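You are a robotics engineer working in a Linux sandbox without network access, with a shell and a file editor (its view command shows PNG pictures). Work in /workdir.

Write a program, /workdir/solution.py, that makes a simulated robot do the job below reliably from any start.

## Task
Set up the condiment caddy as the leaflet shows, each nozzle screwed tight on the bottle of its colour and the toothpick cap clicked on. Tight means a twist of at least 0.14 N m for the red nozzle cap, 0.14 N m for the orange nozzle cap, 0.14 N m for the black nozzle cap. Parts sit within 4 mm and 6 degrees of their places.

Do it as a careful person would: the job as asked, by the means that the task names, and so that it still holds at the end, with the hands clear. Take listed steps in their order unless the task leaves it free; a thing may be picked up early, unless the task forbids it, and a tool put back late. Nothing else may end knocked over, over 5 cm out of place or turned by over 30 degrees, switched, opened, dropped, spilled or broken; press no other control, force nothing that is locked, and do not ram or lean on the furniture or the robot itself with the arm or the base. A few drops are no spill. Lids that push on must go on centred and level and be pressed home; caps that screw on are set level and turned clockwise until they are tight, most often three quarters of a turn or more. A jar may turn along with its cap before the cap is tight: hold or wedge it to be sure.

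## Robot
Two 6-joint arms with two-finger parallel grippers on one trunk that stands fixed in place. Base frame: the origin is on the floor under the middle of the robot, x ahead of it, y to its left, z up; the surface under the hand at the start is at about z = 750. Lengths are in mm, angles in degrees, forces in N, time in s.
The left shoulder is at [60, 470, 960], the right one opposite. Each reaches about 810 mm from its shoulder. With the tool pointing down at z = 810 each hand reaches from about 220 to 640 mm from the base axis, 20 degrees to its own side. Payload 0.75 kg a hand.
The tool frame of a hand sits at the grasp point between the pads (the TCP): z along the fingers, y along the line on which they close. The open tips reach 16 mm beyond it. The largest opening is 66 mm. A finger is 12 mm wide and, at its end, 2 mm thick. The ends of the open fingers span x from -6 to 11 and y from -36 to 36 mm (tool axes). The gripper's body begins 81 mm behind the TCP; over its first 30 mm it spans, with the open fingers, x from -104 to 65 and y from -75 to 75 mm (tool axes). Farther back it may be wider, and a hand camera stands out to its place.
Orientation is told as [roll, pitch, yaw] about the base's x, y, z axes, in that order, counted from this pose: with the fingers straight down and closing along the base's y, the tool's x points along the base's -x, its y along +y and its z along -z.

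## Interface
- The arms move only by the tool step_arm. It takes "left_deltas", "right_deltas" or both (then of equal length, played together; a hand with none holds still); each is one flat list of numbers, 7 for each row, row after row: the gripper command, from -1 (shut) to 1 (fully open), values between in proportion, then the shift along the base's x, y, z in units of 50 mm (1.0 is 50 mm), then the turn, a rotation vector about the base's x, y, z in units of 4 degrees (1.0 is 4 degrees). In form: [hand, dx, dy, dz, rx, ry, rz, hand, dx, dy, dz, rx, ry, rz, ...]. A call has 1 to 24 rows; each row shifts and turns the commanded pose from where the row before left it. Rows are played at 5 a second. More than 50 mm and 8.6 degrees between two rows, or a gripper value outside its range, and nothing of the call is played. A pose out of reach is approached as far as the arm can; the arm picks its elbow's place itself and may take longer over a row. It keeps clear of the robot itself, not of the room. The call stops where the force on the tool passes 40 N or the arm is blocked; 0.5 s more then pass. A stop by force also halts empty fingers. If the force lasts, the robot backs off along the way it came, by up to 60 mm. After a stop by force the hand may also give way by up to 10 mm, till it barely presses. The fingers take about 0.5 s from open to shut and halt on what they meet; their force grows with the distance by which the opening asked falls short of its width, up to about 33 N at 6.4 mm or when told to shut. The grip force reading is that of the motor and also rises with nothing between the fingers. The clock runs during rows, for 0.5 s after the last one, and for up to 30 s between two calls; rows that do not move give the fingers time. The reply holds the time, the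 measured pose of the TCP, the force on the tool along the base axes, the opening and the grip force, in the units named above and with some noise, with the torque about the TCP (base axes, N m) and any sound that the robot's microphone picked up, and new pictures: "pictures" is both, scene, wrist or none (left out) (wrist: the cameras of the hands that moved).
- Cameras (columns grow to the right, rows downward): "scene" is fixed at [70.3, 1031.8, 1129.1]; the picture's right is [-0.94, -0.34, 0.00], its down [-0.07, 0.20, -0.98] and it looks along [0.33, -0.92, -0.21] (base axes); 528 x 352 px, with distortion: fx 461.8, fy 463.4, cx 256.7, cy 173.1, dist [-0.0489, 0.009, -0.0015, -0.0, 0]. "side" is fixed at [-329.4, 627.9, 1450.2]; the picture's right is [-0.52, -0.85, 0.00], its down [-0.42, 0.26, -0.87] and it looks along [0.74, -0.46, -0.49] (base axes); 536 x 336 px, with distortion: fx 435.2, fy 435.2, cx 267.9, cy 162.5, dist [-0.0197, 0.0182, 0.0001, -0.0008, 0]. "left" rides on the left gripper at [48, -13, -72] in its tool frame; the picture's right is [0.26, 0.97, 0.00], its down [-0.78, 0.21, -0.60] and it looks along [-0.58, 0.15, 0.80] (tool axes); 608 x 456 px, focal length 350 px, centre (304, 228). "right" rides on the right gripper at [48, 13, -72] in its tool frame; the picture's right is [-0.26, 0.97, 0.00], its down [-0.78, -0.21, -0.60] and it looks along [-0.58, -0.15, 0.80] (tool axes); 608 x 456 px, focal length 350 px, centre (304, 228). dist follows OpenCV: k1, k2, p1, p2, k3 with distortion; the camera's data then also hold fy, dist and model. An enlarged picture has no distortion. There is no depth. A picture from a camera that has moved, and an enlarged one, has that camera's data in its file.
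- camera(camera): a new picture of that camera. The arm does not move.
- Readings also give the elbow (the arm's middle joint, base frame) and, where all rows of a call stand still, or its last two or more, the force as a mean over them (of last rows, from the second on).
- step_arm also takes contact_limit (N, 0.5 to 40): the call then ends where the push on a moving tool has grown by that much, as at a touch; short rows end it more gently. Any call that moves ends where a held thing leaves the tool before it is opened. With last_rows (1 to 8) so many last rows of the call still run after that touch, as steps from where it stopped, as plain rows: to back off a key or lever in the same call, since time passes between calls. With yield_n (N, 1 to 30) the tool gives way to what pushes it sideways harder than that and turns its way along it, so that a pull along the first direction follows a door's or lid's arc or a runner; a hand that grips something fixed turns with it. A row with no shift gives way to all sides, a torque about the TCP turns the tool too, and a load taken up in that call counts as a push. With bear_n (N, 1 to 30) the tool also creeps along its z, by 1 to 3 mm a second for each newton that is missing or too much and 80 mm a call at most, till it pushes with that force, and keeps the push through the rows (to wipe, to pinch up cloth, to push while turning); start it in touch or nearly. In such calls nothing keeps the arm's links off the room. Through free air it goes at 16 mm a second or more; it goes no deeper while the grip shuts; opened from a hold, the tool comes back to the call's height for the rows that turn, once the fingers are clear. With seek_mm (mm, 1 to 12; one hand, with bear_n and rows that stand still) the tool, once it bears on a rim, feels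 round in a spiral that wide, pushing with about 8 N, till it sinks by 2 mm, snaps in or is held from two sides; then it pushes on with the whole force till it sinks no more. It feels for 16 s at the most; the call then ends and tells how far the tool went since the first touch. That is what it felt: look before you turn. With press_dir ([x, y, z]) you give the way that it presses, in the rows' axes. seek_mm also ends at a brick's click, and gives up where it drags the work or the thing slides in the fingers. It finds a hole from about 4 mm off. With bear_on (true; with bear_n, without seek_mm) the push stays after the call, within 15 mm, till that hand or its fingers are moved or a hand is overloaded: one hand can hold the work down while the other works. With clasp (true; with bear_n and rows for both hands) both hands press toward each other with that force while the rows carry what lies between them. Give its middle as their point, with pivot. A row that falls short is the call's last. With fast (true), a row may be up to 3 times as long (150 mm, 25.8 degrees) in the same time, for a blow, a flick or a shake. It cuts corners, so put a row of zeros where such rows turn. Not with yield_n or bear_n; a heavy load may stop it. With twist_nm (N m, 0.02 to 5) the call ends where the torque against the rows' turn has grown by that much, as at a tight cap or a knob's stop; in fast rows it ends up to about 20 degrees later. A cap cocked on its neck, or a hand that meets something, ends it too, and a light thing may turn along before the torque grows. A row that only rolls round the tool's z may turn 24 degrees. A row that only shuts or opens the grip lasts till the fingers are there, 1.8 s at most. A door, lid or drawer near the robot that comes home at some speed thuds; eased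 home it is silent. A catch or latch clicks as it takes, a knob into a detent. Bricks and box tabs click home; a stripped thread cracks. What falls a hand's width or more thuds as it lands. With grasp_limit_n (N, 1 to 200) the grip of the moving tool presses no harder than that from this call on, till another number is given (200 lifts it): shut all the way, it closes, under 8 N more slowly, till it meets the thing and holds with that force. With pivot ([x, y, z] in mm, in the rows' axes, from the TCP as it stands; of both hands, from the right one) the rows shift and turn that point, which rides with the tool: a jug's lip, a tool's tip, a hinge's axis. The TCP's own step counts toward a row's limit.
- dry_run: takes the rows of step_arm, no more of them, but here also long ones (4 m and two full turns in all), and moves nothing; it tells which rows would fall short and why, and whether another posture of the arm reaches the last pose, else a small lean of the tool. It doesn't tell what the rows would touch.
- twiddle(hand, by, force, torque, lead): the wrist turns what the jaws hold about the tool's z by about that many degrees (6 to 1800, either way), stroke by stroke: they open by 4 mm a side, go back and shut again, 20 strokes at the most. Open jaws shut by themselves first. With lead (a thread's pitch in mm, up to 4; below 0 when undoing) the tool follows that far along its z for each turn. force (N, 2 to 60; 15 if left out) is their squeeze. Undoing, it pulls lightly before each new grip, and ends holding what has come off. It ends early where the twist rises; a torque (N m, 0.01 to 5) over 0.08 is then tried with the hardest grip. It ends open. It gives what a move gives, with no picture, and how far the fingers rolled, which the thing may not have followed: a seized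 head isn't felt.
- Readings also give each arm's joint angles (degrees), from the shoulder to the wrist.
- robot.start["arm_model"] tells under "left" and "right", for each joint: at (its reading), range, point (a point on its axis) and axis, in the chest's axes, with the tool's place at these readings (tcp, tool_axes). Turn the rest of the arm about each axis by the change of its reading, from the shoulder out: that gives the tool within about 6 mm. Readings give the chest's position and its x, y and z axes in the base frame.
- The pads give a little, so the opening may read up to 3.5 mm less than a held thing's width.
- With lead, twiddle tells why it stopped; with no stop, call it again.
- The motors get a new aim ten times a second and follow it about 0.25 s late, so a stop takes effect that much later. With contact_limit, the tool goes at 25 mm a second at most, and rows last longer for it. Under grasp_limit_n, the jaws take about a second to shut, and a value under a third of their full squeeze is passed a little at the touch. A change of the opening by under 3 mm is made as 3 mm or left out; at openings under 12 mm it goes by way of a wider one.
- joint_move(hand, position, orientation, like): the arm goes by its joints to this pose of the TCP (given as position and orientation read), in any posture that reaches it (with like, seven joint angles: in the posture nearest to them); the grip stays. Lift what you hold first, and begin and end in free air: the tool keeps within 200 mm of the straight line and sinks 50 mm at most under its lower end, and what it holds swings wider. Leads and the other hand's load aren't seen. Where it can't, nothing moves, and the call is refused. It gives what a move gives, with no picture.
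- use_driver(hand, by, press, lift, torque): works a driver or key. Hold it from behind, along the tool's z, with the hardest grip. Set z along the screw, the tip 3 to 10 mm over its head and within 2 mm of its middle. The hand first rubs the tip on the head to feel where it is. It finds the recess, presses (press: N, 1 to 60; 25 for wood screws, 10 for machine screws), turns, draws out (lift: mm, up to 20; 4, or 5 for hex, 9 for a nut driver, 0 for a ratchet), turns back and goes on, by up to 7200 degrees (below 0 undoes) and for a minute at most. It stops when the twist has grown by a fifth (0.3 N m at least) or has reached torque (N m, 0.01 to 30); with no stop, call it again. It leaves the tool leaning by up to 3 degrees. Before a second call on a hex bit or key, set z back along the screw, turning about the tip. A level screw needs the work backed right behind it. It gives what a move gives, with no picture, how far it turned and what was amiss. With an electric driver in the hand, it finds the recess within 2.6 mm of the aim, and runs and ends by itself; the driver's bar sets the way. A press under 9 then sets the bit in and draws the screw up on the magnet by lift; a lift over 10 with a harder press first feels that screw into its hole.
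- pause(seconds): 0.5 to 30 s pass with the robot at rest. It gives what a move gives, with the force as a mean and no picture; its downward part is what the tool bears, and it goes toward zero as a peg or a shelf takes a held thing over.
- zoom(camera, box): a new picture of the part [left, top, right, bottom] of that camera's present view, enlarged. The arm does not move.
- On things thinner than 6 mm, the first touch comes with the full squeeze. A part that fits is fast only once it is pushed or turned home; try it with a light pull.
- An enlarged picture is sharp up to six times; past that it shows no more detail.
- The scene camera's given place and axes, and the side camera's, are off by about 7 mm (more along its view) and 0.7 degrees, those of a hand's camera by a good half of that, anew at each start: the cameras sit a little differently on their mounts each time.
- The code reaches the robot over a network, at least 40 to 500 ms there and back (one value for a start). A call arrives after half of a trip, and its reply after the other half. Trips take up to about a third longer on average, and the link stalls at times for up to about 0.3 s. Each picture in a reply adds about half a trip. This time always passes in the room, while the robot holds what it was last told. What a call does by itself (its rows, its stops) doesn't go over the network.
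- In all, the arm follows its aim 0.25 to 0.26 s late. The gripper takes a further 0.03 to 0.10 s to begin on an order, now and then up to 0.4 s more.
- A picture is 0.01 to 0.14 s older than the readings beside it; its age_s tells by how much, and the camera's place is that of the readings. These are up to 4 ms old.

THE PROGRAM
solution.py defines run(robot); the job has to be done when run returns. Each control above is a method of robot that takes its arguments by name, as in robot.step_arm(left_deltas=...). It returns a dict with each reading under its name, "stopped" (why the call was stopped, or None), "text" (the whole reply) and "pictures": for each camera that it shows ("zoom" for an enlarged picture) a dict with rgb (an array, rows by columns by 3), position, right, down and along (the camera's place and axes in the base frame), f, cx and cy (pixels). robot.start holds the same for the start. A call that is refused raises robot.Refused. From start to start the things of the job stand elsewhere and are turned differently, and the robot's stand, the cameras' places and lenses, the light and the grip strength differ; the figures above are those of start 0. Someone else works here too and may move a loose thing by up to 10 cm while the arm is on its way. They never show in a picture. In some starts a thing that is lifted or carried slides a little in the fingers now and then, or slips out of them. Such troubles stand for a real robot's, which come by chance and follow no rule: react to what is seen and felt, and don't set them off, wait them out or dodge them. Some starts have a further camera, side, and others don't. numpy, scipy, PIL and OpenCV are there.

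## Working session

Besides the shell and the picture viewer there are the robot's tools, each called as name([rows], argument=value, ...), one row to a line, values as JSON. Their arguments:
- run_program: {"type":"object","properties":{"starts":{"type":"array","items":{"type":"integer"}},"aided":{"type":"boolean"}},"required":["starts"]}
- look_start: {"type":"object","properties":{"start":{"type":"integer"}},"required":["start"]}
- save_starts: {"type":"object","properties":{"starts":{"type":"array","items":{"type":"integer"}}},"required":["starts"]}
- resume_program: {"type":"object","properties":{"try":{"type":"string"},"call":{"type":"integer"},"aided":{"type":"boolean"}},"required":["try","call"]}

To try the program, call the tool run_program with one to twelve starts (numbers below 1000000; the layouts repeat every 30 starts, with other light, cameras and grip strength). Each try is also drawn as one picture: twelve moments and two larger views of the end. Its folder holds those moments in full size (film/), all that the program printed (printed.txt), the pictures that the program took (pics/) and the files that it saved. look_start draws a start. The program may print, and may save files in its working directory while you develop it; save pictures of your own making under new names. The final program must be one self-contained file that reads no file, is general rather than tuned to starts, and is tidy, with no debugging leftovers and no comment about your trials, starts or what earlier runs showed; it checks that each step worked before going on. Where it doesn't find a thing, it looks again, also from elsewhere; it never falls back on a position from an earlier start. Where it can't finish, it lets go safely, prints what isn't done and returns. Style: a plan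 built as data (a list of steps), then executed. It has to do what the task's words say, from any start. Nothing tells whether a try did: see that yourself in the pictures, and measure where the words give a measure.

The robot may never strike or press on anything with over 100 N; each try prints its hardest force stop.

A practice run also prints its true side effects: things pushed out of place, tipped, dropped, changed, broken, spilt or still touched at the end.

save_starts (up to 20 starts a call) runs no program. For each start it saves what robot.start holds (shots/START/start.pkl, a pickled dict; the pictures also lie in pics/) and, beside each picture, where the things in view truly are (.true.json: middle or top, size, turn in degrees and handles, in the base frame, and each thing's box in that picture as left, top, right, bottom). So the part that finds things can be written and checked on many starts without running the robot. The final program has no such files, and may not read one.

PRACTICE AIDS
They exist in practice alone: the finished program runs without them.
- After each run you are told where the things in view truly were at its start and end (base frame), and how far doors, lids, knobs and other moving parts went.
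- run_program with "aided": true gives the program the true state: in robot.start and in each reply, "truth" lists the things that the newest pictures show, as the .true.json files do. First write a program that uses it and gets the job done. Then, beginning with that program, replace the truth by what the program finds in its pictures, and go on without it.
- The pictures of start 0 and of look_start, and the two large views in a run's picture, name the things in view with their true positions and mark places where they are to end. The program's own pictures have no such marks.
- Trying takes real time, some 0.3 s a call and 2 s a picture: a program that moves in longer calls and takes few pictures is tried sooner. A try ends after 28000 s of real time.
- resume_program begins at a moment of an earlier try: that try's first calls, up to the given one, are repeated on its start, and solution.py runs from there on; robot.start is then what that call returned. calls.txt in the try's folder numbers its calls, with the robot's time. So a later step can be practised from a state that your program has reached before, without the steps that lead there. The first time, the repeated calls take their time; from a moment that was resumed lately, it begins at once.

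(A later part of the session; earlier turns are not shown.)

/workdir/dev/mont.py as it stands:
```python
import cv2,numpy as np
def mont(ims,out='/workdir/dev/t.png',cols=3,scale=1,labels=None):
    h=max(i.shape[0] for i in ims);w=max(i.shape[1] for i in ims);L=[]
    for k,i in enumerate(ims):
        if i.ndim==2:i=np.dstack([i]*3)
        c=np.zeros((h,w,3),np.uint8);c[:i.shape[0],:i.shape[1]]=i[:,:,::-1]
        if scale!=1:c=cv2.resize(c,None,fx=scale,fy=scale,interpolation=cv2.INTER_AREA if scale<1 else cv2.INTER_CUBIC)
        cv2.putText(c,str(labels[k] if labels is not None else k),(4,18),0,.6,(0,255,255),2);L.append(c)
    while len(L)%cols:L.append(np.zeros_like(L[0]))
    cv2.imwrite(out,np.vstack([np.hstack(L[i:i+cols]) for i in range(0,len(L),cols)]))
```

run_program(starts=[1,4,5,8,12,17], aided=true)

```text
start 1: the program ran to its end; ended at 1564 s after 813 calls; force stops 0; side effects: none; picture: runs/025_start1/film.png
truly, at the start (base frame, mm): condiment caddy middle [469.0, -65.0, 767.0], turned -86.0 degrees; handle board middle [473.0, 223.0, 813.0], turned -66.0 degrees; table number middle [428.0, 202.0, 793.0], turned -66.0 degrees; chilli sauce bottle middle [674.0, 263.0, 810.0], turned 64.0 degrees; tomato sauce bottle middle [270.0, 92.0, 810.0], turned -28.0 degrees; soy sauce bottle middle [607.0, -42.0, 810.0], turned 118.0 degrees; relish pot middle [317.0, -232.0, 776.0], turned 100.0 degrees; pot lid middle [396.0, -394.0, 763.0], turned -166.0 degrees; chopstick cup middle [653.0, -405.0, 795.0], turned 86.0 degrees; chopstick bundle middle [325.0, -58.0, 763.0], turned 178.0 degrees; toothpick jar middle [572.0, -283.0, 781.0], turned 99.0 degrees; tissue box middle [440.0, -297.0, 781.0], turned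 -57.0 degrees; red nozzle cap middle [333.0, 353.0, 762.0], turned 166.0 degrees; orange nozzle cap middle [310.0, 185.0, 762.0], turned -90.0 degrees; black nozzle cap middle [597.0, 355.0, 762.0], turned 164.0 degrees; toothpick jar cap middle [315.0, -395.0, 757.0], turned -164.0 degrees
truly, at the end (base frame, mm): condiment caddy middle [469.0, -65.0, 767.0], turned -86.0 degrees; handle board middle [469.0, -64.0, 813.0], turned -86.0 degrees; table number middle [469.0, -64.0, 889.0], turned -86.0 degrees; chilli sauce bottle middle [418.0, 30.0, 818.0], turned 6.0 degrees; tomato sauce bottle middle [423.0, -35.0, 818.0], turned 8.0 degrees; soy sauce bottle middle [427.0, -101.0, 818.0], turned 100.0 degrees; relish pot middle [506.0, 30.0, 784.0], turned -168.0 degrees; pot lid middle [506.0, 30.0, 817.0], turned -42.0 degrees; chopstick cup middle [510.0, -45.0, 803.0], turned 125.0 degrees; chopstick bundle middle [508.0, -49.0, 862.0], turned -146.0 degrees; toothpick jar middle [432.0, -166.0, 789.0], turned 118.0 degrees; tissue box middle [517.0, -140.0, 789.0], turned 94.0 degrees; red nozzle cap middle [418.0, 30.0, 888.0], turned 23.0 degrees; orange nozzle cap middle [423.0, -35.0, 888.0], turned -3.0 degrees; black nozzle cap middle [427.0, -101.0, 888.0], turned -22.0 degrees; toothpick jar cap middle [432.0, -166.0, 819.0], turned -115.0 degrees
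Trouble: no way is found to carry the black bottle.
Trouble: no way is found to carry the black bottle.
Trouble: no way is found to carry the black bottle.
Trouble: no way is found to carry the black bottle.
Trouble: no way is found to carry the black bottle.
Trouble: no way is found to carry the black bottle.
Not done: front row (black bottle).
Not done: chopsticks in the cup (chopsticks).
813 calls 1564 s sim 3068 s real 585 s cpu

start 4: the program ran to its end; ended at 1469 s after 760 calls; force stops 0; side effects: none; picture: runs/025_start4/film.png
truly, at the start (base frame, mm): condiment caddy middle [502.0, -30.0, 767.0], turned -116.0 degrees; handle board middle [601.0, 258.0, 813.0], turned -93.0 degrees; table number middle [551.0, 261.0, 793.0], turned -93.0 degrees; chilli sauce bottle middle [337.0, 218.0, 810.0], turned 170.0 degrees; tomato sauce bottle middle [457.0, 397.0, 810.0], turned -16.0 degrees; soy sauce bottle middle [696.0, 225.0, 810.0], turned -8.0 degrees; relish pot middle [605.0, -410.0, 776.0], turned 75.0 degrees; pot lid middle [402.0, -243.0, 763.0], turned -93.0 degrees; chopstick cup middle [530.0, -307.0, 795.0], turned -25.0 degrees; chopstick bundle middle [306.0, -82.0, 763.0], turned -176.0 degrees; toothpick jar middle [511.0, -371.0, 781.0], turned -88.0 degrees; tissue box middle [338.0, -385.0, 781.0], turned 109.0 degrees; red nozzle cap middle [468.0, 274.0, 762.0], turned 113.0 degrees; orange nozzle cap middle [370.0, 293.0, 762.0], turned 178.0 degrees; black nozzle cap middle [357.0, 374.0, 762.0], turned 134.0 degrees; toothpick jar cap middle [295.0, -293.0, 757.0], turned 35.0 degrees
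truly, at the end (base frame, mm): condiment caddy middle [504.0, -29.0, 767.0], turned -115.0 degrees; handle board middle [504.0, -29.0, 813.0], turned -115.0 degrees; table number middle [504.0, -29.0, 889.0], turned -115.0 degrees; chilli sauce bottle middle [507.0, 80.0, 818.0], turned -116.0 degrees; tomato sauce bottle middle [478.0, 21.0, 818.0], turned -25.0 degrees; soy sauce bottle middle [451.0, -40.0, 818.0], turned -23.0 degrees; relish pot middle [584.0, 37.0, 784.0], turned 66.0 degrees; pot lid middle [584.0, 36.0, 817.0], turned -29.0 degrees; chopstick cup middle [550.0, -33.0, 803.0], turned 23.0 degrees; chopstick bundle middle [552.0, -32.0, 862.0], turned -175.0 degrees; toothpick jar middle [423.0, -99.0, 789.0], turned -68.0 degrees; tissue box middle [509.0, -119.0, 789.0], turned -116.0 degrees; red nozzle cap middle [507.0, 80.0, 888.0], turned -103.0 degrees; orange nozzle cap middle [478.0, 21.0, 888.0], turned 19.0 degrees; black nozzle cap middle [451.0, -40.0, 888.0], turned -25.0 degrees; toothpick jar cap middle [423.0, -99.0, 819.0], turned 41.0 degrees
760 calls 1469 s sim 2612 s real 167 s cpu

start 5: the program ran to its end; ended at 1248 s after 749 calls; force stops 0; side effects: none; picture: runs/025_start5/film.png
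truly, at the start (base frame, mm): condiment caddy middle [409.0, -42.0, 767.0], turned -90.0 degrees; handle board middle [606.0, 247.0, 813.0], turned -101.0 degrees; table number middle [557.0, 256.0, 793.0], turned -101.0 degrees; chilli sauce bottle middle [284.0, 409.0, 810.0], turned -161.0 degrees; tomato sauce bottle middle [282.0, 253.0, 810.0], turned -144.0 degrees; soy sauce bottle middle [414.0, 351.0, 810.0], turned -151.0 degrees; relish pot middle [326.0, -236.0, 776.0], turned -75.0 degrees; pot lid middle [461.0, -241.0, 763.0], turned 25.0 degrees; chopstick cup middle [566.0, -188.0, 795.0], turned -22.0 degrees; chopstick bundle middle [271.0, -16.0, 763.0], turned 172.0 degrees; toothpick jar middle [430.0, -370.0, 781.0], turned 12.0 degrees; tissue box middle [341.0, -383.0, 781.0], turned -40.0 degrees; red nozzle cap middle [367.0, 176.0, 762.0], turned -5.0 degrees; orange nozzle cap middle [244.0, 127.0, 762.0], turned -136.0 degrees; black nozzle cap middle [467.0, 162.0, 762.0], turned -167.0 degrees; toothpick jar cap middle [263.0, -336.0, 757.0], turned 98.0 degrees
truly, at the end (base frame, mm): condiment caddy middle [409.0, -42.0, 767.0], turned -90.0 degrees; handle board middle [409.0, -41.0, 813.0], turned -90.0 degrees; table number middle [409.0, -40.0, 889.0], turned -89.0 degrees; chilli sauce bottle middle [364.0, 57.0, 818.0], turned 92.0 degrees; tomato sauce bottle middle [365.0, -8.0, 818.0], turned -180.0 degrees; soy sauce bottle middle [365.0, -74.0, 818.0], turned 178.0 degrees; relish pot middle [453.0, 51.0, 784.0], turned 92.0 degrees; pot lid middle [454.0, 51.0, 817.0], turned 11.0 degrees; chopstick cup middle [453.0, -25.0, 803.0], turned -6.0 degrees; chopstick bundle middle [453.0, -25.0, 862.0], turned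 -15.0 degrees; toothpick jar middle [364.0, -141.0, 789.0], turned 42.0 degrees; tissue box middle [454.0, -118.0, 789.0], turned 90.0 degrees; red nozzle cap middle [364.0, 57.0, 888.0], turned -125.0 degrees; orange nozzle cap middle [365.0, -8.0, 888.0], turned -73.0 degrees; black nozzle cap middle [365.0, -74.0, 888.0], turned -29.0 degrees; toothpick jar cap middle [364.0, -141.0, 819.0], turned 128.0 degrees
Trouble: the left arm was stopped: out of reach.
749 calls 1248 s sim 2211 s real 221 s cpu

start 8: the program ran to its end; ended at 2916 s after 1426 calls; force stops 0; side effects: cd handle on the floor; picture: runs/025_start8/film.png
truly, at the start (base frame, mm): condiment caddy middle [429.0, -99.0, 767.0], turned -93.0 degrees; handle board middle [515.0, 234.0, 813.0], turned -112.0 degrees; table number middle [469.0, 252.0, 793.0], turned -112.0 degrees; chilli sauce bottle middle [650.0, 124.0, 810.0], turned 47.0 degrees; tomato sauce bottle middle [334.0, 249.0, 810.0], turned -59.0 degrees; soy sauce bottle middle [250.0, 221.0, 810.0], turned -96.0 degrees; relish pot middle [455.0, -349.0, 776.0], turned -101.0 degrees; pot lid middle [351.0, -328.0, 763.0], turned -5.0 degrees; chopstick cup middle [259.0, -306.0, 795.0], turned -31.0 degrees; chopstick bundle middle [275.0, -126.0, 763.0], turned -173.0 degrees; toothpick jar middle [231.0, -436.0, 781.0], turned -46.0 degrees; tissue box middle [559.0, -446.0, 781.0], turned -101.0 degrees; red nozzle cap middle [326.0, 323.0, 762.0], turned -93.0 degrees; orange nozzle cap middle [364.0, 172.0, 762.0], turned 169.0 degrees; black nozzle cap middle [479.0, 92.0, 762.0], turned -169.0 degrees; toothpick jar cap middle [560.0, -228.0, 757.0], turned -133.0 degrees
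truly, at the end (base frame, mm): condiment caddy middle [428.0, -98.0, 767.0], turned -93.0 degrees; handle board middle [25.0, 433.0, 55.0], turned 2.0 degrees; table number middle [468.0, 253.0, 793.0], turned -112.0 degrees; chilli sauce bottle middle [389.0, 3.0, 818.0], turned -1.0 degrees; tomato sauce bottle middle [385.0, -62.0, 818.0], turned -3.0 degrees; soy sauce bottle middle [383.0, -129.0, 818.0], turned 90.0 degrees; relish pot middle [477.0, -9.0, 784.0], turned -119.0 degrees; pot lid middle [478.0, -9.0, 817.0], turned -53.0 degrees; chopstick cup middle [473.0, -85.0, 803.0], turned -34.0 degrees; chopstick bundle middle [474.0, -86.0, 862.0], turned -153.0 degrees; toothpick jar middle [379.0, -195.0, 789.0], turned -19.0 degrees; tissue box middle [468.0, -179.0, 789.0], turned -93.0 degrees; red nozzle cap middle [389.0, 3.0, 888.0], turned 14.0 degrees; orange nozzle cap middle [385.0, -62.0, 888.0], turned -152.0 degrees; black nozzle cap middle [383.0, -129.0, 888.0], turned -26.0 degrees; toothpick jar cap middle [379.0, -195.0, 819.0], turned -106.0 degrees
Trouble: the handle is not where it should be.
Trouble: the handle is not where it should be.
Trouble: the handle is not where it should be.
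Trouble: the handle is not where it should be.
Trouble: the handle is not where it should be.
Trouble: the handle is not where it should be.
Trouble: no place is found to leave the handle.
Trouble: no place is found to leave the handle.
Trouble: no place is found to leave the handle.
Trouble: no place is found to leave the handle.
Trouble: the handle is not where it should be.
Trouble: the left arm finds no clear way.
Trouble: the left arm finds no clear way.
Trouble: the left arm finds no clear way.
Trouble: the left arm finds no clear way.
Trouble: the left arm finds no clear way.
Trouble: the left arm finds no clear way.
Trouble: the left arm finds no clear way.
Trouble: the handle is not to be found.
Trouble: the handle is not to be found.
Trouble: the handle is not to be found.
Trouble: the handle is not to be found.
Trouble: the handle is not to be found.
Trouble: the handle is not to be found.
Trouble: the orange bottle is not where it should be.
Trouble: the handle is not to be found.
Trouble: the handle is not to be found.
Trouble: the handle is not to be found.
Trouble: the handle is not to be found.
Trouble: the handle is not to be found.
Trouble: the handle is not to be found.
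Not done: handle in its slot (handle).
Not done: table number in the handle (card).
1426 calls 2916 s sim 5000 s real 742 s cpu

start 12: the program ran to its end; ended at 1378 s after 803 calls; force stops 0; side effects: cd chilli is still touched; picture: runs/025_start12/film.png
truly, at the start (base frame, mm): condiment caddy middle [497.0, -47.0, 767.0], turned 1.0 degrees; handle board middle [640.0, 284.0, 813.0], turned -88.0 degrees; table number middle [590.0, 283.0, 793.0], turned -88.0 degrees; chilli sauce bottle middle [311.0, 119.0, 810.0], turned -47.0 degrees; tomato sauce bottle middle [411.0, 382.0, 810.0], turned 132.0 degrees; soy sauce bottle middle [623.0, 97.0, 810.0], turned 135.0 degrees; relish pot middle [463.0, -402.0, 776.0], turned 170.0 degrees; pot lid middle [431.0, -183.0, 763.0], turned -15.0 degrees; chopstick cup middle [553.0, -296.0, 795.0], turned -39.0 degrees; chopstick bundle middle [309.0, -30.0, 763.0], turned -172.0 degrees; toothpick jar middle [426.0, -299.0, 781.0], turned 70.0 degrees; tissue box middle [355.0, -401.0, 781.0], turned 9.0 degrees; red nozzle cap middle [290.0, 208.0, 762.0], turned 95.0 degrees; orange nozzle cap middle [469.0, 289.0, 762.0], turned -62.0 degrees; black nozzle cap middle [425.0, 92.0, 762.0], turned 144.0 degrees; toothpick jar cap middle [299.0, -181.0, 757.0], turned 28.0 degrees
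truly, at the end (base frame, mm): condiment caddy middle [497.0, -47.0, 767.0], turned 1.0 degrees; handle board middle [496.0, -47.0, 813.0], turned -179.0 degrees; table number middle [495.0, -48.0, 889.0], turned 1.0 degrees; chilli sauce bottle middle [402.0, -92.0, 870.0], turned -84.0 degrees; tomato sauce bottle middle [465.0, -91.0, 818.0], turned 95.0 degrees; soy sauce bottle middle [532.0, -91.0, 818.0], turned 1.0 degrees; relish pot middle [406.0, -4.0, 784.0], turned -146.0 degrees; pot lid middle [407.0, -4.0, 817.0], turned 1.0 degrees; chopstick cup middle [480.0, -2.0, 803.0], turned -9.0 degrees; chopstick bundle middle [479.0, -2.0, 862.0], turned -14.0 degrees; toothpick jar middle [598.0, -89.0, 789.0], turned 161.0 degrees; tissue box middle [573.0, -3.0, 789.0], turned -180.0 degrees; red nozzle cap middle [402.0, -93.0, 940.0], turned -113.0 degrees; orange nozzle cap middle [465.0, -91.0, 888.0], turned -114.0 degrees; black nozzle cap middle [532.0, -91.0, 888.0], turned -58.0 degrees; toothpick jar cap middle [598.0, -89.0, 819.0], turned -31.0 degrees
Trouble: the right arm finds no clear way.
Trouble: the right arm finds no clear way.
Trouble: the right arm finds no clear way.
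Trouble: the right arm finds no clear way.
Trouble: the right arm finds no clear way.
Trouble: the right arm finds no clear way.
Trouble: the right arm finds no clear way.
Trouble: the right arm finds no clear way.
Trouble: the right arm finds no clear way.
Trouble: the right arm finds no clear way.
Trouble: the right arm finds no clear way.
Trouble: the right arm finds no clear way.
Trouble: the right arm finds no clear way.
Trouble: the right arm finds no clear way.
Trouble: the right arm finds no clear way.
Trouble: the right arm finds no clear way.
Not done: front row (red bottle).
803 calls 1378 s sim 2621 s real 310 s cpu

start 17: the program ran to its end; ended at 1718 s after 967 calls; force stops 0; side effects: cd handle is still touched; picture: runs/025_start17/film.png
truly, at the start (base frame, mm): condiment caddy middle [487.0, -179.0, 767.0], turned -111.0 degrees; handle board middle [608.0, 199.0, 813.0], turned -80.0 degrees; table number middle [559.0, 190.0, 793.0], turned -80.0 degrees; chilli sauce bottle middle [435.0, 196.0, 810.0], turned 157.0 degrees; tomato sauce bottle middle [362.0, 216.0, 810.0], turned 99.0 degrees; soy sauce bottle middle [461.0, 54.0, 810.0], turned 20.0 degrees; relish pot middle [437.0, -395.0, 776.0], turned 115.0 degrees; pot lid middle [422.0, -512.0, 763.0], turned -96.0 degrees; chopstick cup middle [532.0, -433.0, 795.0], turned -10.0 degrees; chopstick bundle middle [299.0, -149.0, 763.0], turned -174.0 degrees; toothpick jar middle [514.0, -493.0, 781.0], turned 174.0 degrees; tissue box middle [346.0, -435.0, 781.0], turned -33.0 degrees; red nozzle cap middle [283.0, 20.0, 762.0], turned -24.0 degrees; orange nozzle cap middle [312.0, 311.0, 762.0], turned 135.0 degrees; black nozzle cap middle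 [446.0, 302.0, 762.0], turned 73.0 degrees; toothpick jar cap middle [321.0, -309.0, 757.0], turned 53.0 degrees
truly, at the end (base frame, mm): condiment caddy middle [486.0, -178.0, 767.0], turned -110.0 degrees; handle board middle [372.0, 436.0, 1043.0], turned -179.0 degrees; table number middle [555.0, 191.0, 793.0], turned -81.0 degrees; chilli sauce bottle middle [481.0, -69.0, 818.0], turned -110.0 degrees; tomato sauce bottle middle [457.0, -131.0, 818.0], turned 71.0 degrees; soy sauce bottle middle [435.0, -193.0, 818.0], turned 71.0 degrees; relish pot middle [560.0, -108.0, 784.0], turned -160.0 degrees; pot lid middle [561.0, -109.0, 817.0], turned 3.0 degrees; chopstick cup middle [534.0, -177.0, 803.0], turned 31.0 degrees; chopstick bundle middle [533.0, -177.0, 862.0], turned 160.0 degrees; toothpick jar middle [410.0, -254.0, 789.0], turned -146.0 degrees; tissue box middle [499.0, -266.0, 789.0], turned 69.0 degrees; red nozzle cap middle [481.0, -69.0, 888.0], turned -15.0 degrees; orange nozzle cap middle [457.0, -131.0, 888.0], turned -59.0 degrees; black nozzle cap middle [435.0, -193.0, 888.0], turned -46.0 degrees; toothpick jar cap middle [410.0, -254.0, 819.0], turned 63.0 degrees
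Trouble: the handle is not where it should be.
Trouble: the handle is not to be found.
Trouble: the handle is not to be found.
Trouble: the handle is not where it should be.
Trouble: the handle is not where it should be.
Trouble: the handle is not where it should be.
Trouble: no place is found to leave the handle.
Trouble: no place is found to leave the handle.
Trouble: no place is found to leave the handle.
Trouble: no place is found to leave the handle.
Trouble: the handle is not where it should be.
Trouble: the handle is not where it should be.
Trouble: the handle is not where it should be.
Trouble: the handle is not where it should be.
Trouble: the handle is not where it should be.
Trouble: the handle is not where it should be.
Trouble: no place is found to leave the handle.
Trouble: no place is found to leave the handle.
Trouble: the handle is not where it should be.
Trouble: the handle is not where it should be.
Trouble: the handle is not where it should be.
Trouble: the handle is not where it should be.
Trouble: the handle is not where it should be.
Trouble: the handle is not where it should be.
Trouble: no place is found to leave the handle.
Trouble: no place is found to leave the handle.
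Not done: handle in its slot (handle).
Not done: table number in the handle (card).
967 calls 1718 s sim 3224 s real 293 s cpu
```

```bash
cd /workdir; grep -n "handle" runs/025_start8/log.txt | head -40 | cut -c1-220
```

```text
417: 591  1081  PLAN handle 5.5 L tilt 30 z101 x0 op 32 at [514. 238. 758.] hands R tilt 40 z101 x45 op 32 at [330.  14. 927.] 1s
418: 595  1089  v135 handle 0.51/115 d [-0.4  0.5 -0. ] [0.  0.  0.4] err [ 1.5 -0.1 -0. ]
419: 598  1093  v136 handle 0.65/151 d [-0.2  0.3 -0.1] [ 0.3  0.2 -0.2] err [ 1.3  0.2 -0.1]
421: 602  1100  shut handle miss [ 0.  -0.7  0.3] F [0.8, -0.9, 5.0] M [-0.2, 0.2, 0.12] op 11.5
422: 604  1102  v137 handle 0.62/96 d [0.2 0.5 0.2] [-0.1 -0.2 -0. ] err [1.4 1.5 0.1]
423: 604  1102  ONWARD handle hands R tilt 30 z101 x45 op 32 at [330.  23. 929.] 0.5 0s
424: 607  1110  v138 handle 0.60/96 d [ 0.7 -0.   0.2] [-0.2  0.2  0. ] err [ 1.  -1.1  0.1]
425: 610  1115  v139 handle 0.49/128 0.50/126 d [-1.1  2.1 -3.5] [-0.8 -0.2  0. ] err [-0.2  0.8 -3.2]
426: 610  1115  RECOVER the handle is not where it should be False
427: 611  1117  ONWARD handle hands R tilt 40 z101 x45 op 32 at [330.  13. 927.] 0.6 0s
428: 615  1123  v140 handle 0.68/97 d [0.6 0.2 0.1] [ 0.   0.1 -0.1] err [ 0.7 -1.  -0.1]
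429: 618  1128  v141 handle 0.48/141 0.48/138 d [-1.   2.6 -4.5] [-0.4 -0.2  0.1] err [-0.4  2.1 -4.1]
430: 618  1128  RECOVER the handle is not where it should be False
431: 619  1130  ONWARD handle hands R tilt 40 z101 x45 op 32 at [330.  13. 927.] 0.6 0s
432: 623  1136  v142 handle 0.70/97 d [ 0.7 -0.  -0.3] [-0.   0.1 -0.1] err [ 0.2 -0.7 -0.4]
433: 626  1141  v143 handle 0.47/141 0.48/137 d [-1.2  2.6 -4.5] [-0.3 -0.2  0.1] err [-0.3  1.7 -4.3]
434: 626  1141  RECOVER the handle is not where it should be False
435: 627  1143  ONWARD handle hands R tilt 40 z101 x45 op 32 at [330.  13. 927.] 0.6 0s
436: 631  1150  v144 handle 0.68/98 d [0.7 0.1 0.5] [ 0.   0.1 -0.1] err [ 0.3 -1.   0.1]
437: 634  1155  v145 handle 0.45/143 0.46/140 d [-0.7  1.8 -0.7] [ 0.1 -0.1 -0.1] err [-0.   1.4 -0.3]
438: 634  1155  RECOVER the handle is not where it should be False
439: 635  1157  ONWARD handle hands R tilt 40 z101 x45 op 32 at [330.  13. 927.] 0.6 0s
440: 639  1163  v146 handle 0.69/98 d [ 0.5 -0.  -0.7] [ 0.   0.1 -0.1] err [ 0.4 -0.7 -0.4]
441: 642  1168  v147 handle 0.44/138 0.44/137 d [-0.9  2.  -2.7] [-0.2 -0.1 -0. ] err [-0.7  1.5 -2.4]
442: 642  1168  RECOVER the handle is not where it should be False
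443: 643  1170  ONWARD handle hands R tilt 30 z101 x45 op 32 at [330.  22. 929.] 0.5 0s
444: 647  1176  v148 handle 0.61/97 d [ 0.6 -0.1  0.1] [-0.   0.2 -0.2] err [ 0.4 -0.4  0.3]
445: 650  1181  v149 handle 0.46/126 0.41/136 d [-6.2  0.5 -6.8] [ 1.6  4.3 -0.5] err [-5.3 -0.1 -6.7]
446: 650  1181  RECOVER the handle is not where it should be False
448: 651  1184   put_away raised no place is found to leave the handle
449: 651  1184   RECOVER no place is found to leave the handle False
451: 652  1185   put_away raised no place is found to leave the handle
452: 652  1185   RECOVER no place is found to leave the handle False
477: 692  1258   put_away raised no place is found to leave the handle
478: 692  1258   RECOVER no place is found to leave the handle False
480: 693  1261   put_away raised no place is found to leave the handle
481: 693  1261   RECOVER no place is found to leave the handle False
525: 708  1318   send raised the handle is not where it should be
526: 708  1318  play raised the handle is not where it should be
527: 708  1318  RECOVER the handle is not where it should be False
```

```bash
cd /workdir; for s in 1 4 5 8 12 17; do grep -E "CALIBRATED|LOOKED" runs/025_start$s/log.txt | cut -c1-220; done; tail -8 dev/plan_all.txt | cut -c1-200
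```

```text
  50    78   CALIBRATED 16 10s cpu [ 0.1 -1.1  0. ] [array([ 0.5,  0.3, -0. , -1.3,  0.4, -0.8]), array([ 0.3,  0.4, -0.2, -0.3, -0.4,  2.3])]
  89   130  LOOKED [ 244. -544.] [] 75s cpu
  50    86   CALIBRATED 16 10s cpu [ 1.9 -5.2  0. ] [array([ 0.7, -0.3,  0.2, -2.1, -0. ,  0.6]), array([ 0.6, -0. ,  0.1, -1. , -1.6,  4.4])]
  89   147  LOOKED [ 244. -544.] [] 86s cpu
  50    73   CALIBRATED 16 10s cpu [-2.3 -2.2  0. ] [array([ 0.7, -0.1, -0.5, -2.5,  1.6,  2.7]), array([ 0.4, -0.2,  0.2, -1.4,  0. , -4.2])]
  89   125  LOOKED [ 192. -544.] [] 91s cpu
  50    83   CALIBRATED 16 9s cpu [-0.5 -1.5  0. ] [array([ 0. ,  0. , -0.5,  1.1,  1.9,  3.7]), array([-0.1,  0.1,  0.2,  1.8, -1.4,  4.7])]
  89   140  LOOKED [ 192. -588.] [] 102s cpu
  50    70   CALIBRATED 16 9s cpu [ 1.7 -0.4  0. ] [array([-0.2,  0.3, -0.3, -0.3, -1. , -3.7]), array([ 0.5,  0.3, -0.1, -3. ,  0.3, -2. ])]
  89   116  LOOKED [ 244. -548.] ['red nozzle off 15'] 91s cpu
  50    77   CALIBRATED 16 9s cpu [-2.3 -2.5  0. ] [array([-0.1,  0.4, -0.3,  1.9,  2.2,  1.5]), array([ 1.3, -0.4,  0.2, -3.4, -0.9, -1.7])]
  90   131  LOOKED [ 240. -640.] ['handle off 4'] 86s cpu
22 18s rN:L70=4 @L30/120/2 |oN:L80=3 @R5/120/1 |kN:L70=3 @R0/120/1 |handle:L30>8 
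23 72s rB:R40_4 L10=0 |rN:L80=3 @R0/120/1 |oN:L115_13 L80=4 @R0/120/1 |kN:R115_13 R80=3 @R0/120/1 |handle:L20=4 |chop:R90=8 
24 19s oN:L70=3 @L30/120/2 |rN:L80=3 @L0/120/1 |kN:L70=3 @R15/120/1 |handle:L50>6 
25 32s rN:L80=3 @L10/120/1 |oN:L80=4 @R0/120/1 |kN:R85=7 @R0/120/1 |handle:L30>5 
26 25s kB:L10_2 R0=0 |rN:L70=3 @L15/120/1 |oN:L80=3 @R10/120/1 |kN:R80=3 @R0/120/1 |handle:L40>9 
27 38s rN:L70_5 R30=1 @R0/120/1 |kN:L125_13 L80=3 @R30/120/2 |oN:L70=3 @R5/120/1 |chop:R90=5 
28 137s oN:L70=6 @R0/120/1 |kN:L75_9 R20=1 @R0/120/1 |rN:L70=3 @R0/120/1 |handle:L20>5 |chop:R90=11 
29 233s rN:L90=4 @R0/120/1 |oN:R115_13 R70=3 @R0/120/1 |kN:R135_14 R70=3 @R0/120/1 |handle:L60>7 |chop:R90=5 
```

```bash
cd /workdir; cat dev/v.py; python3 dev/v.py 025_start8 138 139 141 149; cat src/45_find.py
```

```text
import sys,cv2,numpy as np
sys.path.insert(0,'/workdir/dev')
from mont import mont
run=sys.argv[1];ks=sys.argv[2:]
ims=[cv2.resize(cv2.imread(f'/workdir/runs/{run}/v{int(k):03d}.jpg'),(608,456))[:,:,::-1] for k in ks]
mont(ims,cols=2 if len(ks)<=4 else 3,scale=1 if len(ks)<=4 else .8,labels=ks)
# ---------------------------------------------------------------- finding things

TABLE_COLOUR = np.array([125, 95, 66])
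COLOURS = {  # in shade, in bright light, and how closely the hue keeps to that
    "wood": ((88, 59, 33), (200, 160, 155), 0.08), "beech": ((160, 117, 62), (220, 184, 134), 0.06),
    "pale": ((135, 130, 100), (255, 255, 245), 0.07), "grey": ((34, 31, 27), (218, 222, 223), 0.06),
    "relish": ((70, 84, 28), (125, 140, 90), 0.09), "teal": ((37, 67, 52), (116, 196, 160), 0.13),
    "green": ((17, 40, 19), (97, 167, 108), 0.16), "sky": ((53, 62, 66), (173, 217, 242), 0.09),
    "blue": ((24, 31, 53), (89, 139, 236), 0.18), "brown": ((32, 20, 14), (130, 62, 24), 0.065),
    "red": ((54, 8, 1), (243, 91, 75), 0.17), "orange": ((73, 28, 1), (255, 160, 66), 0.18),
    "black": ((17, 9, 4), (50, 46, 44), 0.1), "paper": ((110, 98, 76), (200, 204, 215), 0.05)}
CELL = 4.0
TABLE_SIZE = np.array([700, 1004])


def likeness(rgb, colour):
    """From 0 to 1: how well balanced pixels match a colour, in whatever light."""
    dark, bright, hue = COLOURS[colour]
    axes = np.float32([[1 / hue, 0, 1.6], [-1 / hue, -1 / hue, 1.6], [0, 1 / hue, 1.6]])
    dark, bright, shade = (np.log(np.float32(x) + 8) @ axes for x in (dark, bright, rgb))
    shade, track = shade - dark, bright - dark
    shade -= np.clip(shade @ track / (track @ track), 0, 1)[..., None] * track
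    return np.exp(-np.einsum("...i,...i", shade, shade) / 4)


def vote(views, points, colour, others=None):
    """The share of the views that show a colour at each of a grid of points, and their number."""
    total, count = np.zeros(points.shape[:2]), np.zeros(points.shape[:2])
    for view in views:
        rgb, seen = view.colours(points, view.lines if colour == "line" else None)
        if others is not None:
            seen &= view.clear(points[0], others)
        total[seen] += rgb[seen] if colour == "line" else likeness(rgb[seen], colour)
        count += seen
    return total / (count + 0.6), count


def table_grid(low, high, z=0.0):
    xs, ys = (np.arange(a, b, CELL) for a, b in zip(low, high))
    return np.stack([*np.meshgrid(xs, ys), np.full((len(ys), len(xs)), TABLE + z)], -1)


def outskirts(thing, T):
    """Points on the table around a thing."""
    points = apply(T, thing.shape.corners)
    points = points[points[:, 2] < points[:, 2].min() + 45]
    ways = ring(0, 1)[::6] @ rz(heading(T[:3, 0])).T
    return (points[(points @ ways.T).argmax(axis=0)] + 16 * ways) * (1 - UP)


def proposals(views, thing, rests, area, allowed, count=12):
    """The poses on the table at which the views best show a thing's colours."""
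    grid, found = table_grid(*area), []

    @functools.cache
    def layer(colour, z):
        return np.float32(vote(views, grid + z * UP, colour)[0])

    def share(colour, points):
        return sum(cv2.warpAffine(
            layer(colour, 6 * round(z / 6)), np.array([[1, 0, -x / CELL], [0, 1, -y / CELL]]),
            grid.shape[1::-1], flags=cv2.INTER_NEAREST) for x, y, z in points) / len(points)

    for rest in rests:
        period = thing.period if rest[2, 2] > 0.99 else 2 * np.pi
        step = np.clip(12 / thing.shape.radius, 4 * DEG, 15 * DEG)
        yaws = np.arange(-35 * DEG, 35 * DEG, step) if thing.shape is LEAFLET else np.arange(0, period or step, step)
        for yaw in yaws:
            T = pose(rz(yaw)) @ rest
            around = outskirts(thing, T)
            score = allowed * np.sqrt(share("wood", around))
            for colour, points in thing.paint.items():
                points = apply(T, points)
                contrast = share(colour, points) - 0.6 * share(colour, around + np.median(points[:, 2]) * UP)
                score *= np.maximum(contrast, 0.01) ** (1 / len(thing.paint))
            for _ in range(3):
                _, peak, _, (column, row) = cv2.minMaxLoc(score)
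                found.append((peak, shifted(T, grid[row, column])))
                cv2.circle(score, (column, row), 6, 0, -1)
    chosen = []
    for peak, T in sorted(found, key=lambda item: -item[0]):
        ends = apply(T, [thing.shape.low, thing.shape.high] if thing.period else
                     [thing.shape.low * UP, thing.shape.high * UP])
        if len(chosen) < count and peak > 0.4 * (chosen[0][0] if chosen else 0.1) and all(
                norm(ends - old).max() > 0.35 * thing.shape.radius for _, _, old in chosen):
            chosen.append((peak, T, ends))
    return [T for _, T, _ in chosen]


def painted(views, thing, T, others):
    """How well the views show a thing's colours at a pose, and what share of it they can see."""
    votes = [vote(views, apply(T, points)[None], colour, others) for colour, points in thing.paint.items()]
    return (np.mean([(share * (count + 0.6)).sum() / (count.sum() + 0.5) for share, count in votes]),
            np.mean([count.mean() for _, count in votes]))


def clearest(views, thing, T, others, count):
    """The views that show most of a thing, from different sides."""
    points, chosen = apply(T, thing.shape.skin), []
    merit = {}
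    for view in views:
        pixels, depth = view.project(points)
        seen = view.inside(pixels) & (depth > 20)
        if seen.any():
            merit[view] = view.clear(points[seen], others).sum() / np.sqrt(depth[seen].mean())
    while merit and len(chosen) < count:
        chosen.append(max(merit, key=merit.get))
        del merit[chosen[-1]]
        for view in merit:
            apart = angle(*(v.camera[:3, 3] - points.mean(axis=0) for v in (view, chosen[-1])))
            merit[view] *= min(1, 0.6 + apart)
    return chosen


def loose(thing, T, xy, yaw):
    """The freedom of a thing that rests on something level."""
    return freedom(xy, 0, 0, yaw if thing.period or abs(T[2, 2]) < 0.99 else 0)


def best_supported(rig, views, thing, poses, reach=5.0):
    """The pose, near one of these, that the views bear out best, with its merit from 0 to 1."""
    others, best = rig.placed([thing]), (0.0, None)
    for T in poses:
        spread = loose(thing, T, reach, np.clip(2 * reach / thing.shape.radius, 3 * DEG, 18 * DEG))
        found = fit(clearest(views, thing, T, others, 4), thing.shape, T, spread, others, blur=0.6)
        merit = found.support * np.sqrt(painted(views, thing, found.pose, others)[0])
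        best = max(best, (merit, found.pose), key=lambda item: item[0])
        if merit > 0.5:
            break
    return best


def detect(rig, views, thing, rests, area=None):
    """Searches the table, or a part of it, for a thing."""
    area = rig.table if area is None else area
    grid = table_grid(*area)
    cells = grid.reshape(-1, 3)
    known = Obstacles([*rig.room.items(), *rig.placed([thing])])
    allowed = (rig.inside_table(cells) > 0) & (known.gaps(cells + 14 * UP, floor=False) > 8)
    unexplained = [view.without(rig.placed([thing])) for view in views]
    poses = proposals(unexplained, thing, rests, area, np.float32(allowed).reshape(grid.shape[:2]))
    return best_supported(rig, views, thing, poses, max(5, thing.shape.radius / 18))


def table_corners(views):
    """The near right and the far left corner of the table."""
    grid = table_grid((120, -720), (700, 620))

    def edges(axis):
        total, count, step = 0, 0, 2.5 * np.eye(3)[axis]
        for view in views:
            (a, seen), (b, _) = view.colours(grid + step), view.colours(grid - step)
            change = norm(cv2.blur(np.log((a + 8) / (b + 8)), (15, 1) if axis else (1, 15)))
            total, count = total + seen * change ** 2 / (change ** 2 + 0.04), count + seen
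        return cv2.blur(total / (count + 0.5), (1, 3) if axis else (3, 1))

    width = round(TABLE_SIZE[1] / CELL)
    sides = edges(1)[:, 25:].mean(axis=1)
    rows = np.arange(width) + (sides[:-width] + sides[width:]).argmax()
    wood = vote(views, grid[rows], "wood")[0].mean(axis=0)
    front = edges(0)[rows].mean(axis=0) + np.convolve(wood, np.repeat([1, 0, -1], [12, 1, 12]) / 20, "same")
    corner = grid[rows[0], 12 + front[12:70].argmax(), :2]
    return corner, corner + TABLE_SIZE
```

View /workdir/dev/t.png

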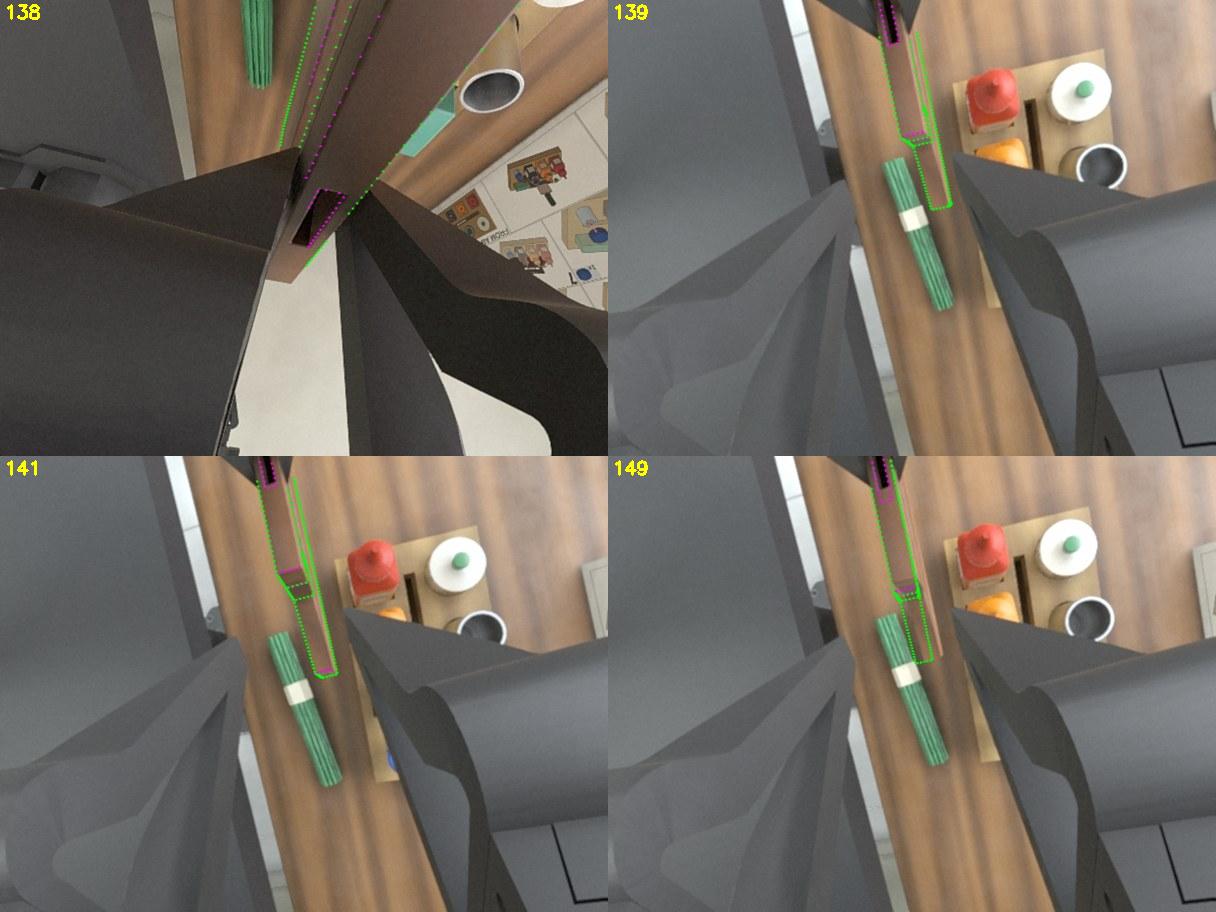

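```bash
cd /workdir; grep -n "PLAN handle" runs/025_start17/log.txt | head -2; awk '/PLAN handle/{f=1} f{print; n++} n>28{exit}' runs/025_start17/log.txt | cut -c1-200; echo; echo ---- 8 later; sed -n 520,530p runs/025_start8/log.txt | cut -c1-220; echo ---- 12; grep -n "RECOVER\|MOVED" runs/025_start12/log.txt | head -5| cut -c1-200; awk '/INSPECT/{f=1} f{print; n++} n>50{exit}' runs/025_start12/log.txt | cut -c1-190
```

```text
415: 589  1001  PLAN handle 5.3 L tilt 30 z101 x0 op 32 at [607. 203. 758.] hands R tilt 30 z101 x-45 op 32 at [400.  22. 859.] 0s
438: 741  1294  PLAN handle 5.3 L tilt 30 z101 x0 op 32 at [605. 190. 758.] hands R tilt 30 z101 x-45 op 32 at [400.  22. 859.] 0s
 589  1001  PLAN handle 5.3 L tilt 30 z101 x0 op 32 at [607. 203. 758.] hands R tilt 30 z101 x-45 op 32 at [400.  22. 859.] 0s
 593  1008  v135 handle 0.52/193 d [-1.9  0.1  0. ] [0.3 0.  0.1] err [ 1.2 -0.7  0. ]
 596  1012  v136 handle 0.61/176 d [-0.8  0.1 -0.1] [ 0.3  0.7 -0. ] err [ 0.4 -0.6 -0.1]
 597  1015  settled [0.4 1.7 0.1]
 598  1016  shut handle miss [1.6 1.6 0.4] F [-14.0, 5.6, 0.2] M [-0.18, -0.23, 0.15] op 11.6
 599  1018   send raised the handle is not where it should be
 599  1018  play raised the handle is not where it should be
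 599  1018  RECOVER the handle is not where it should be False
 603  1023  LOCATE handle
 612  1038   recognise handle False False true [605.0, 202.0, 813.0]
 621  1060   recognise handle False False true [605.0, 202.0, 813.0]
 660  1121   recognise handle False False true [605.0, 202.0, 813.0]
 660  1121  locate raised the handle is not to be found
 660  1121  RECOVER the handle is not to be found False
 662  1139  LOCATE handle
 672  1156   recognise handle False False true [605.0, 202.0, 813.0]
 681  1175   recognise handle False False true [605.0, 202.0, 813.0]
 720  1240   recognise handle False False true [605.0, 202.0, 813.0]
 720  1240  locate raised the handle is not to be found
 720  1240  RECOVER the handle is not to be found False
 722  1258  LOCATE handle
 732  1272   recognise handle False False true [605.0, 202.0, 813.0]
 741  1294   recognise handle True [605. 190. 813.] true [605.0, 202.0, 813.0]
 741  1294  PLAN handle 5.3 L tilt 30 z101 x0 op 32 at [605. 190. 758.] hands R tilt 30 z101 x-45 op 32 at [400.  22. 859.] 0s
 744  1315  v183 handle 0.35/170 0.51/124 d [-3.3 -2.2 -4.6] [-1.9  1.8  0.5] err [  1.7 -18.6  -4.6]
 747  1319  v184 handle 0.51/174 d [ 0.1 -0.1 -0.4] [-0.1  2.  -0.6] err [  1.8 -18.8  -0.4]
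 748  1321  settled [-0.3 -0.1 -0.6]
 749  1322  shut handle miss [ 0.1  0.  -1.1] F [-15.1, 5.4, 0.6] M [-0.19, -0.22, 0.12] op 11.6
 751  1324  v185 handle 0.65/163 d [-2.7 -0.7 -0.4] [-0.7  2.   0.2] err [ -0.8 -18.2  -2.1]

---- 8 later
 706  1278    v158,159,160,161 cup 0.55/147 d [-0.1 -0.1 -0. ] [0.1 0.  0. ] err [-0.5  0.3 -0. ]
 706  1278    v158,159,160,161 chopsticks 0.36/535 d [0.2 0.1 1.2] [0.3 0.1 0. ] err [-0.3  0.1  0.2]
 706  1278   CHECK chopsticks True [1.2 0.  0. ] true off seat [0.8 0.5 1. ] tilt 0.0 yaw -30.0
 706  1278  PLAN orange bottle 7.3 L tilt 20 z78 x0 op 66 at [387. -61. 759.] seat L tilt 20 z78 x0 op 60 at [387. -60. 758.] 18s
 708  1318    !!  ['heard: thud, thud']
 708  1318   send raised the handle is not where it should be
 708  1318  play raised the handle is not where it should be
 708  1318  RECOVER the handle is not where it should be False
 711  1322  PLAN orange bottle 7.3 L tilt 20 z78 x0 op 66 at [387. -61. 759.] seat L tilt 20 z78 x0 op 60 at [387. -60. 758.] 17s
 714  1341  v162 orange bottle 0.88/47 d [-0.7 -0.5 -1.5] [ 0.  0. -0.] err [-0.8  0.4 -0.6]
 717  1345  v163 orange bottle 0.80/30 d [-0.   0.2 -1.3] [-0.   0.  -0.1] err [-0.9  0.6 -0.4]
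---- 12
331: 488   765    MOVED black nozzle [530.0, -90.0, 888.0] 0 -> [527.0, -93.0, 891.0] 2
335: 491   768    MOVED black nozzle [527.0, -92.0, 889.0] 2 -> [532.0, -91.0, 888.0] 0
571: 786  1247    MOVED red nozzle [399.0, -92.0, 888.0] 0 -> [400.0, -94.0, 929.0] 0
574: 787  1247  RECOVER the right arm finds no clear way False
576: 788  1254  RECOVER the right arm finds no clear way False
 763  1203  INSPECT
 775  1218    v176,177,178,179 caddy 0.65/430 d [-0.  -0.1 -0. ] [ 0.2 -0.1  0.1] err [ 0.1 -0.1 -0. ]
 775  1218    v176,177,178,179 pot 0.72/5 d [ 0.   0.5 -0. ] [-0.1  0.1  0. ] err [-0.6 -0.9 -0. ]
 775  1218   CHECK pot True [1.3 0.  0. ] true off seat [1.8 0.6 0. ] tilt 0.0 yaw -147.0
 775  1218    v176,177,178,179 caddy 0.65/433 d [ 0.   0.  -0.1] [ 0.2 -0.1 -0. ] err [ 0.1 -0.1 -0.1]
 775  1218    v176,177,178,179 cup 0.76/16 d [ 0.2 -0.1 -0.6] [ 0.1 -0.2 -0. ] err [ 0.   0.3 -0.6]
 775  1218   CHECK cup True [1.8 0.  0. ] true off seat [-0.2  1.3  0. ] tilt 0.0 yaw -10.0
 775  1218    v176,177,178,179 caddy 0.65/431 d [-0. -0. -0.] [ 0.2 -0.1  0. ] err [ 0.1 -0.1 -0. ]
 775  1218    v176,177,178,179 tissue box 0.74/18 d [ 0.3  0.3 -0.2] [1.6 0.  0.4] err [ 0.7  1.5 -0. ]
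 775  1218   CHECK tissue box True [1.  0.  0.3] true off seat [-1.2 -1.3 -0.1] tilt 0.0 yaw -1.0
 775  1218    v176,177,178,179 pot 0.72/5 d [ 0.1  0.6 -0. ] [-0.  0.  0.] err [-0.5 -0.9 -0. ]
 775  1218    v176,177,178,179 lid 0.82/103 d [ 0.5 -0.   0.7] [ 0.5 -0.4  0. ] err [-0.7 -0.2  0.8]
 775  1218   CHECK lid True [1.5 0.  0. ] true off seat [-0.8  0.6 -0.1] tilt 0.0 yaw 147.0
 775  1218    v176,177,178,179 caddy 0.65/432 d [-0.  0. -0.] [ 0.2 -0.1 -0. ] err [ 0.1 -0.1 -0. ]
 775  1218    v176,177,178,179 red bottle 0.81/118 d [-0.5  0.5  0. ] [-0.4  0.3  0.8] err [-0.4 -0.9  0. ]
 775  1218   CHECK red bottle False [0.2 0.3 5.8] true off seat [0.2 0.7 0. ] tilt 0.0 yaw 5.0
 775  1218    v176,177,178,179 caddy 0.65/432 d [ 0. -0. -0.] [ 0.2 -0.1  0. ] err [ 0.1 -0.1 -0. ]
 775  1218    v176,177,178,179 orange bottle 0.86/96 d [-1.1 -0.   0.2] [ 0.1 -0.   7.9] err [ 0.1 -0.1  0.2]
 775  1218   CHECK orange bottle True [0.7 0.  3.6] true off seat [0.2 0.6 0. ] tilt 0.0 yaw 4.0
 775  1218    v176,177,178,179 caddy 0.65/434 d [ 0.  0. -0.] [ 0.2 -0.1  0. ] err [ 0.1 -0.1 -0. ]
 775  1218    v176,177,178,179 black bottle 0.58/100 d [ 0.1  1.1 -0. ] [0.5 0.3 3.1] err [-0.   0.7 -0. ]
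 775  1218   CHECK black bottle True [1.2 0.  0.6] true off seat [ 1.2 -0.6  0. ] tilt 0.0 yaw 0.0
 775  1218    v176,177,178,179 caddy 0.66/441 d [-0. -0. -0.] [ 0.2 -0.1 -0. ] err [ 0.1 -0.1 -0. ]
 775  1218    v176,177,178,179 jar 0.69/8 d [-0.2  0.8 -0. ] [ 0.1 -0.6 -0. ] err [ 0.2  0.1 -0. ]
 775  1218   CHECK jar True [1.6 0.  0. ] true off seat [1.3 0.2 0. ] tilt 0.0 yaw 160.0
 775  1218    v176,177,178,179 red bottle 0.79/133 d [-0.1 -0.1 -0.1] [-0.  -0.1  0.1] err [-0.4 -0.9  0.2]
 775  1218    v176,177,178,179 red nozzle 0.49/183 d [ 0.  -0.5 -0.9] [ 1.1  0.2 -0. ] err [-0.2 -0.8  0.4]
 775  1218   CHECK red nozzle True [ 0.7 -5.8  0.6] true off seat [ 0.  0. -6.] tilt 0.0 yaw -28.0
 775  1218    v176,177,178,179 orange bottle 0.87/94 d [-0.1 -0.2  0.1] [ 0.  -0.   0.5] err [ 0.1 -0.2  0.1]
 775  1218    v176,177,178,179 orange nozzle 0.52/134 d [0.7 0.8 0.9] [0.4 0.3 0. ] err [-0.1 -0.4  0.7]
 775  1218   CHECK orange nozzle True [ 0.3 -5.4  0. ] true off seat [ 0.  0. -6.] tilt 0.0 yaw 151.0
 775  1218    v176,177,178,179 black bottle 0.58/101 d [ 0.  -0.2 -0. ] [0.  0.  0.3] err [ 0.   0.7 -0. ]
 775  1218    v176,177,178,179 black nozzle 0.50/105 d [ 0.3  0.6 -0.6] [-0.   0.1  0. ] err [0.1 0.2 0.4]
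 775  1218   CHECK black nozzle True [ 0.4 -5.6  0. ] true off seat [ 0.  0. -6.] tilt 0.0 yaw -59.0
 775  1218    v176,177,178,179 jar 0.67/8 d [-0.2  0.9 -0. ] [ 0. -0. -0.] err [ 0.2  0.1 -0. ]
 775  1218    v176,177,178,179 jar cap 0.84/61 d [ 0.4  0.9 -0.6] [-0.9  0.1  0. ] err [ 0.4 -0.1 -0.6]
 775  1218   CHECK jar cap True [ 0.6 -1.   0. ] true off seat [ 0.  0. -1.] tilt 0.0 yaw 168.0
 775  1218    v176,177,178,179 caddy 0.65/445 d [ 0.   0.  -0.1] [ 0.2 -0.1 -0. ] err [ 0.1 -0.1 -0.1]
 775  1218    v176,177,178,179 handle 0.54/257 d [0.4 0.2 0. ] [ 0.4 -0.2 -0.2] err [0.1 0.8 0. ]
 775  1218   CHECK handle True [1.  0.  0.3] true off seat [-1. -1.  0.] tilt 0.0 yaw 0.0
 775  1218    v176,177,178,179 handle 0.54/254 d [ 0.  -0.2 -0. ] [ 0.2 -0.1  0. ] err [ 0.2  0.7 -0. ]
 775  1218    v176,177,178,179 card 0.66/170 d [ 0.1 -0.2  0.7] [-0.2 -0.2  0.1] err [0.9 0.1 0.7]
 775  1218   CHECK card True [0.5 0.  0.3] true off seat [ 1. -0.  0.] tilt 0.0 yaw 0.0
 775  1218    v176,177,178,179 cup 0.75/16 d [-0.3 -0.1 -0.2] [ 0. -0. -0.] err [-0.5  0.2 -0.2]
 775  1218    v176,177,178,179 chopsticks 0.62/102 d [-0.2 -0.3  1.3] [-0.3  0.4 -0. ] err [-0.2 -0.2  0.3]
 775  1218   CHECK chopsticks True [1.1 0.  0. ] true off seat [-1.  -0.2  1. ] tilt 0.0 yaw 85.0
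 775  1218  PLAN red bottle 2.0 R tilt 40 z78 x0 op 66 at [399. -97. 758.] seat R tilt 40 z78 x0 op 60 at [400. -96. 758.] 0s
 778  1236  v180 red bottle 0.76/65 d [ 0.5 -0.1 -0.4] [-0.  -0.  -0.6] err [ 0.1 -1.  -0.1]
 781  1239  v181 red bottle 0.73/94 d [ 0.5 -0.1 -0.5] [ 0.2 -0.  -0.2] err [ 0.6 -1.  -0.2]
 784  1243  settled [-0.2 -0.3 -0.2]
 785  1245  shut red bottle miss [-0.   1.1  0.1] F [-4.6, -4.9, 3.2] M [-0.37, -0.07, -0.15] op 45.3
```

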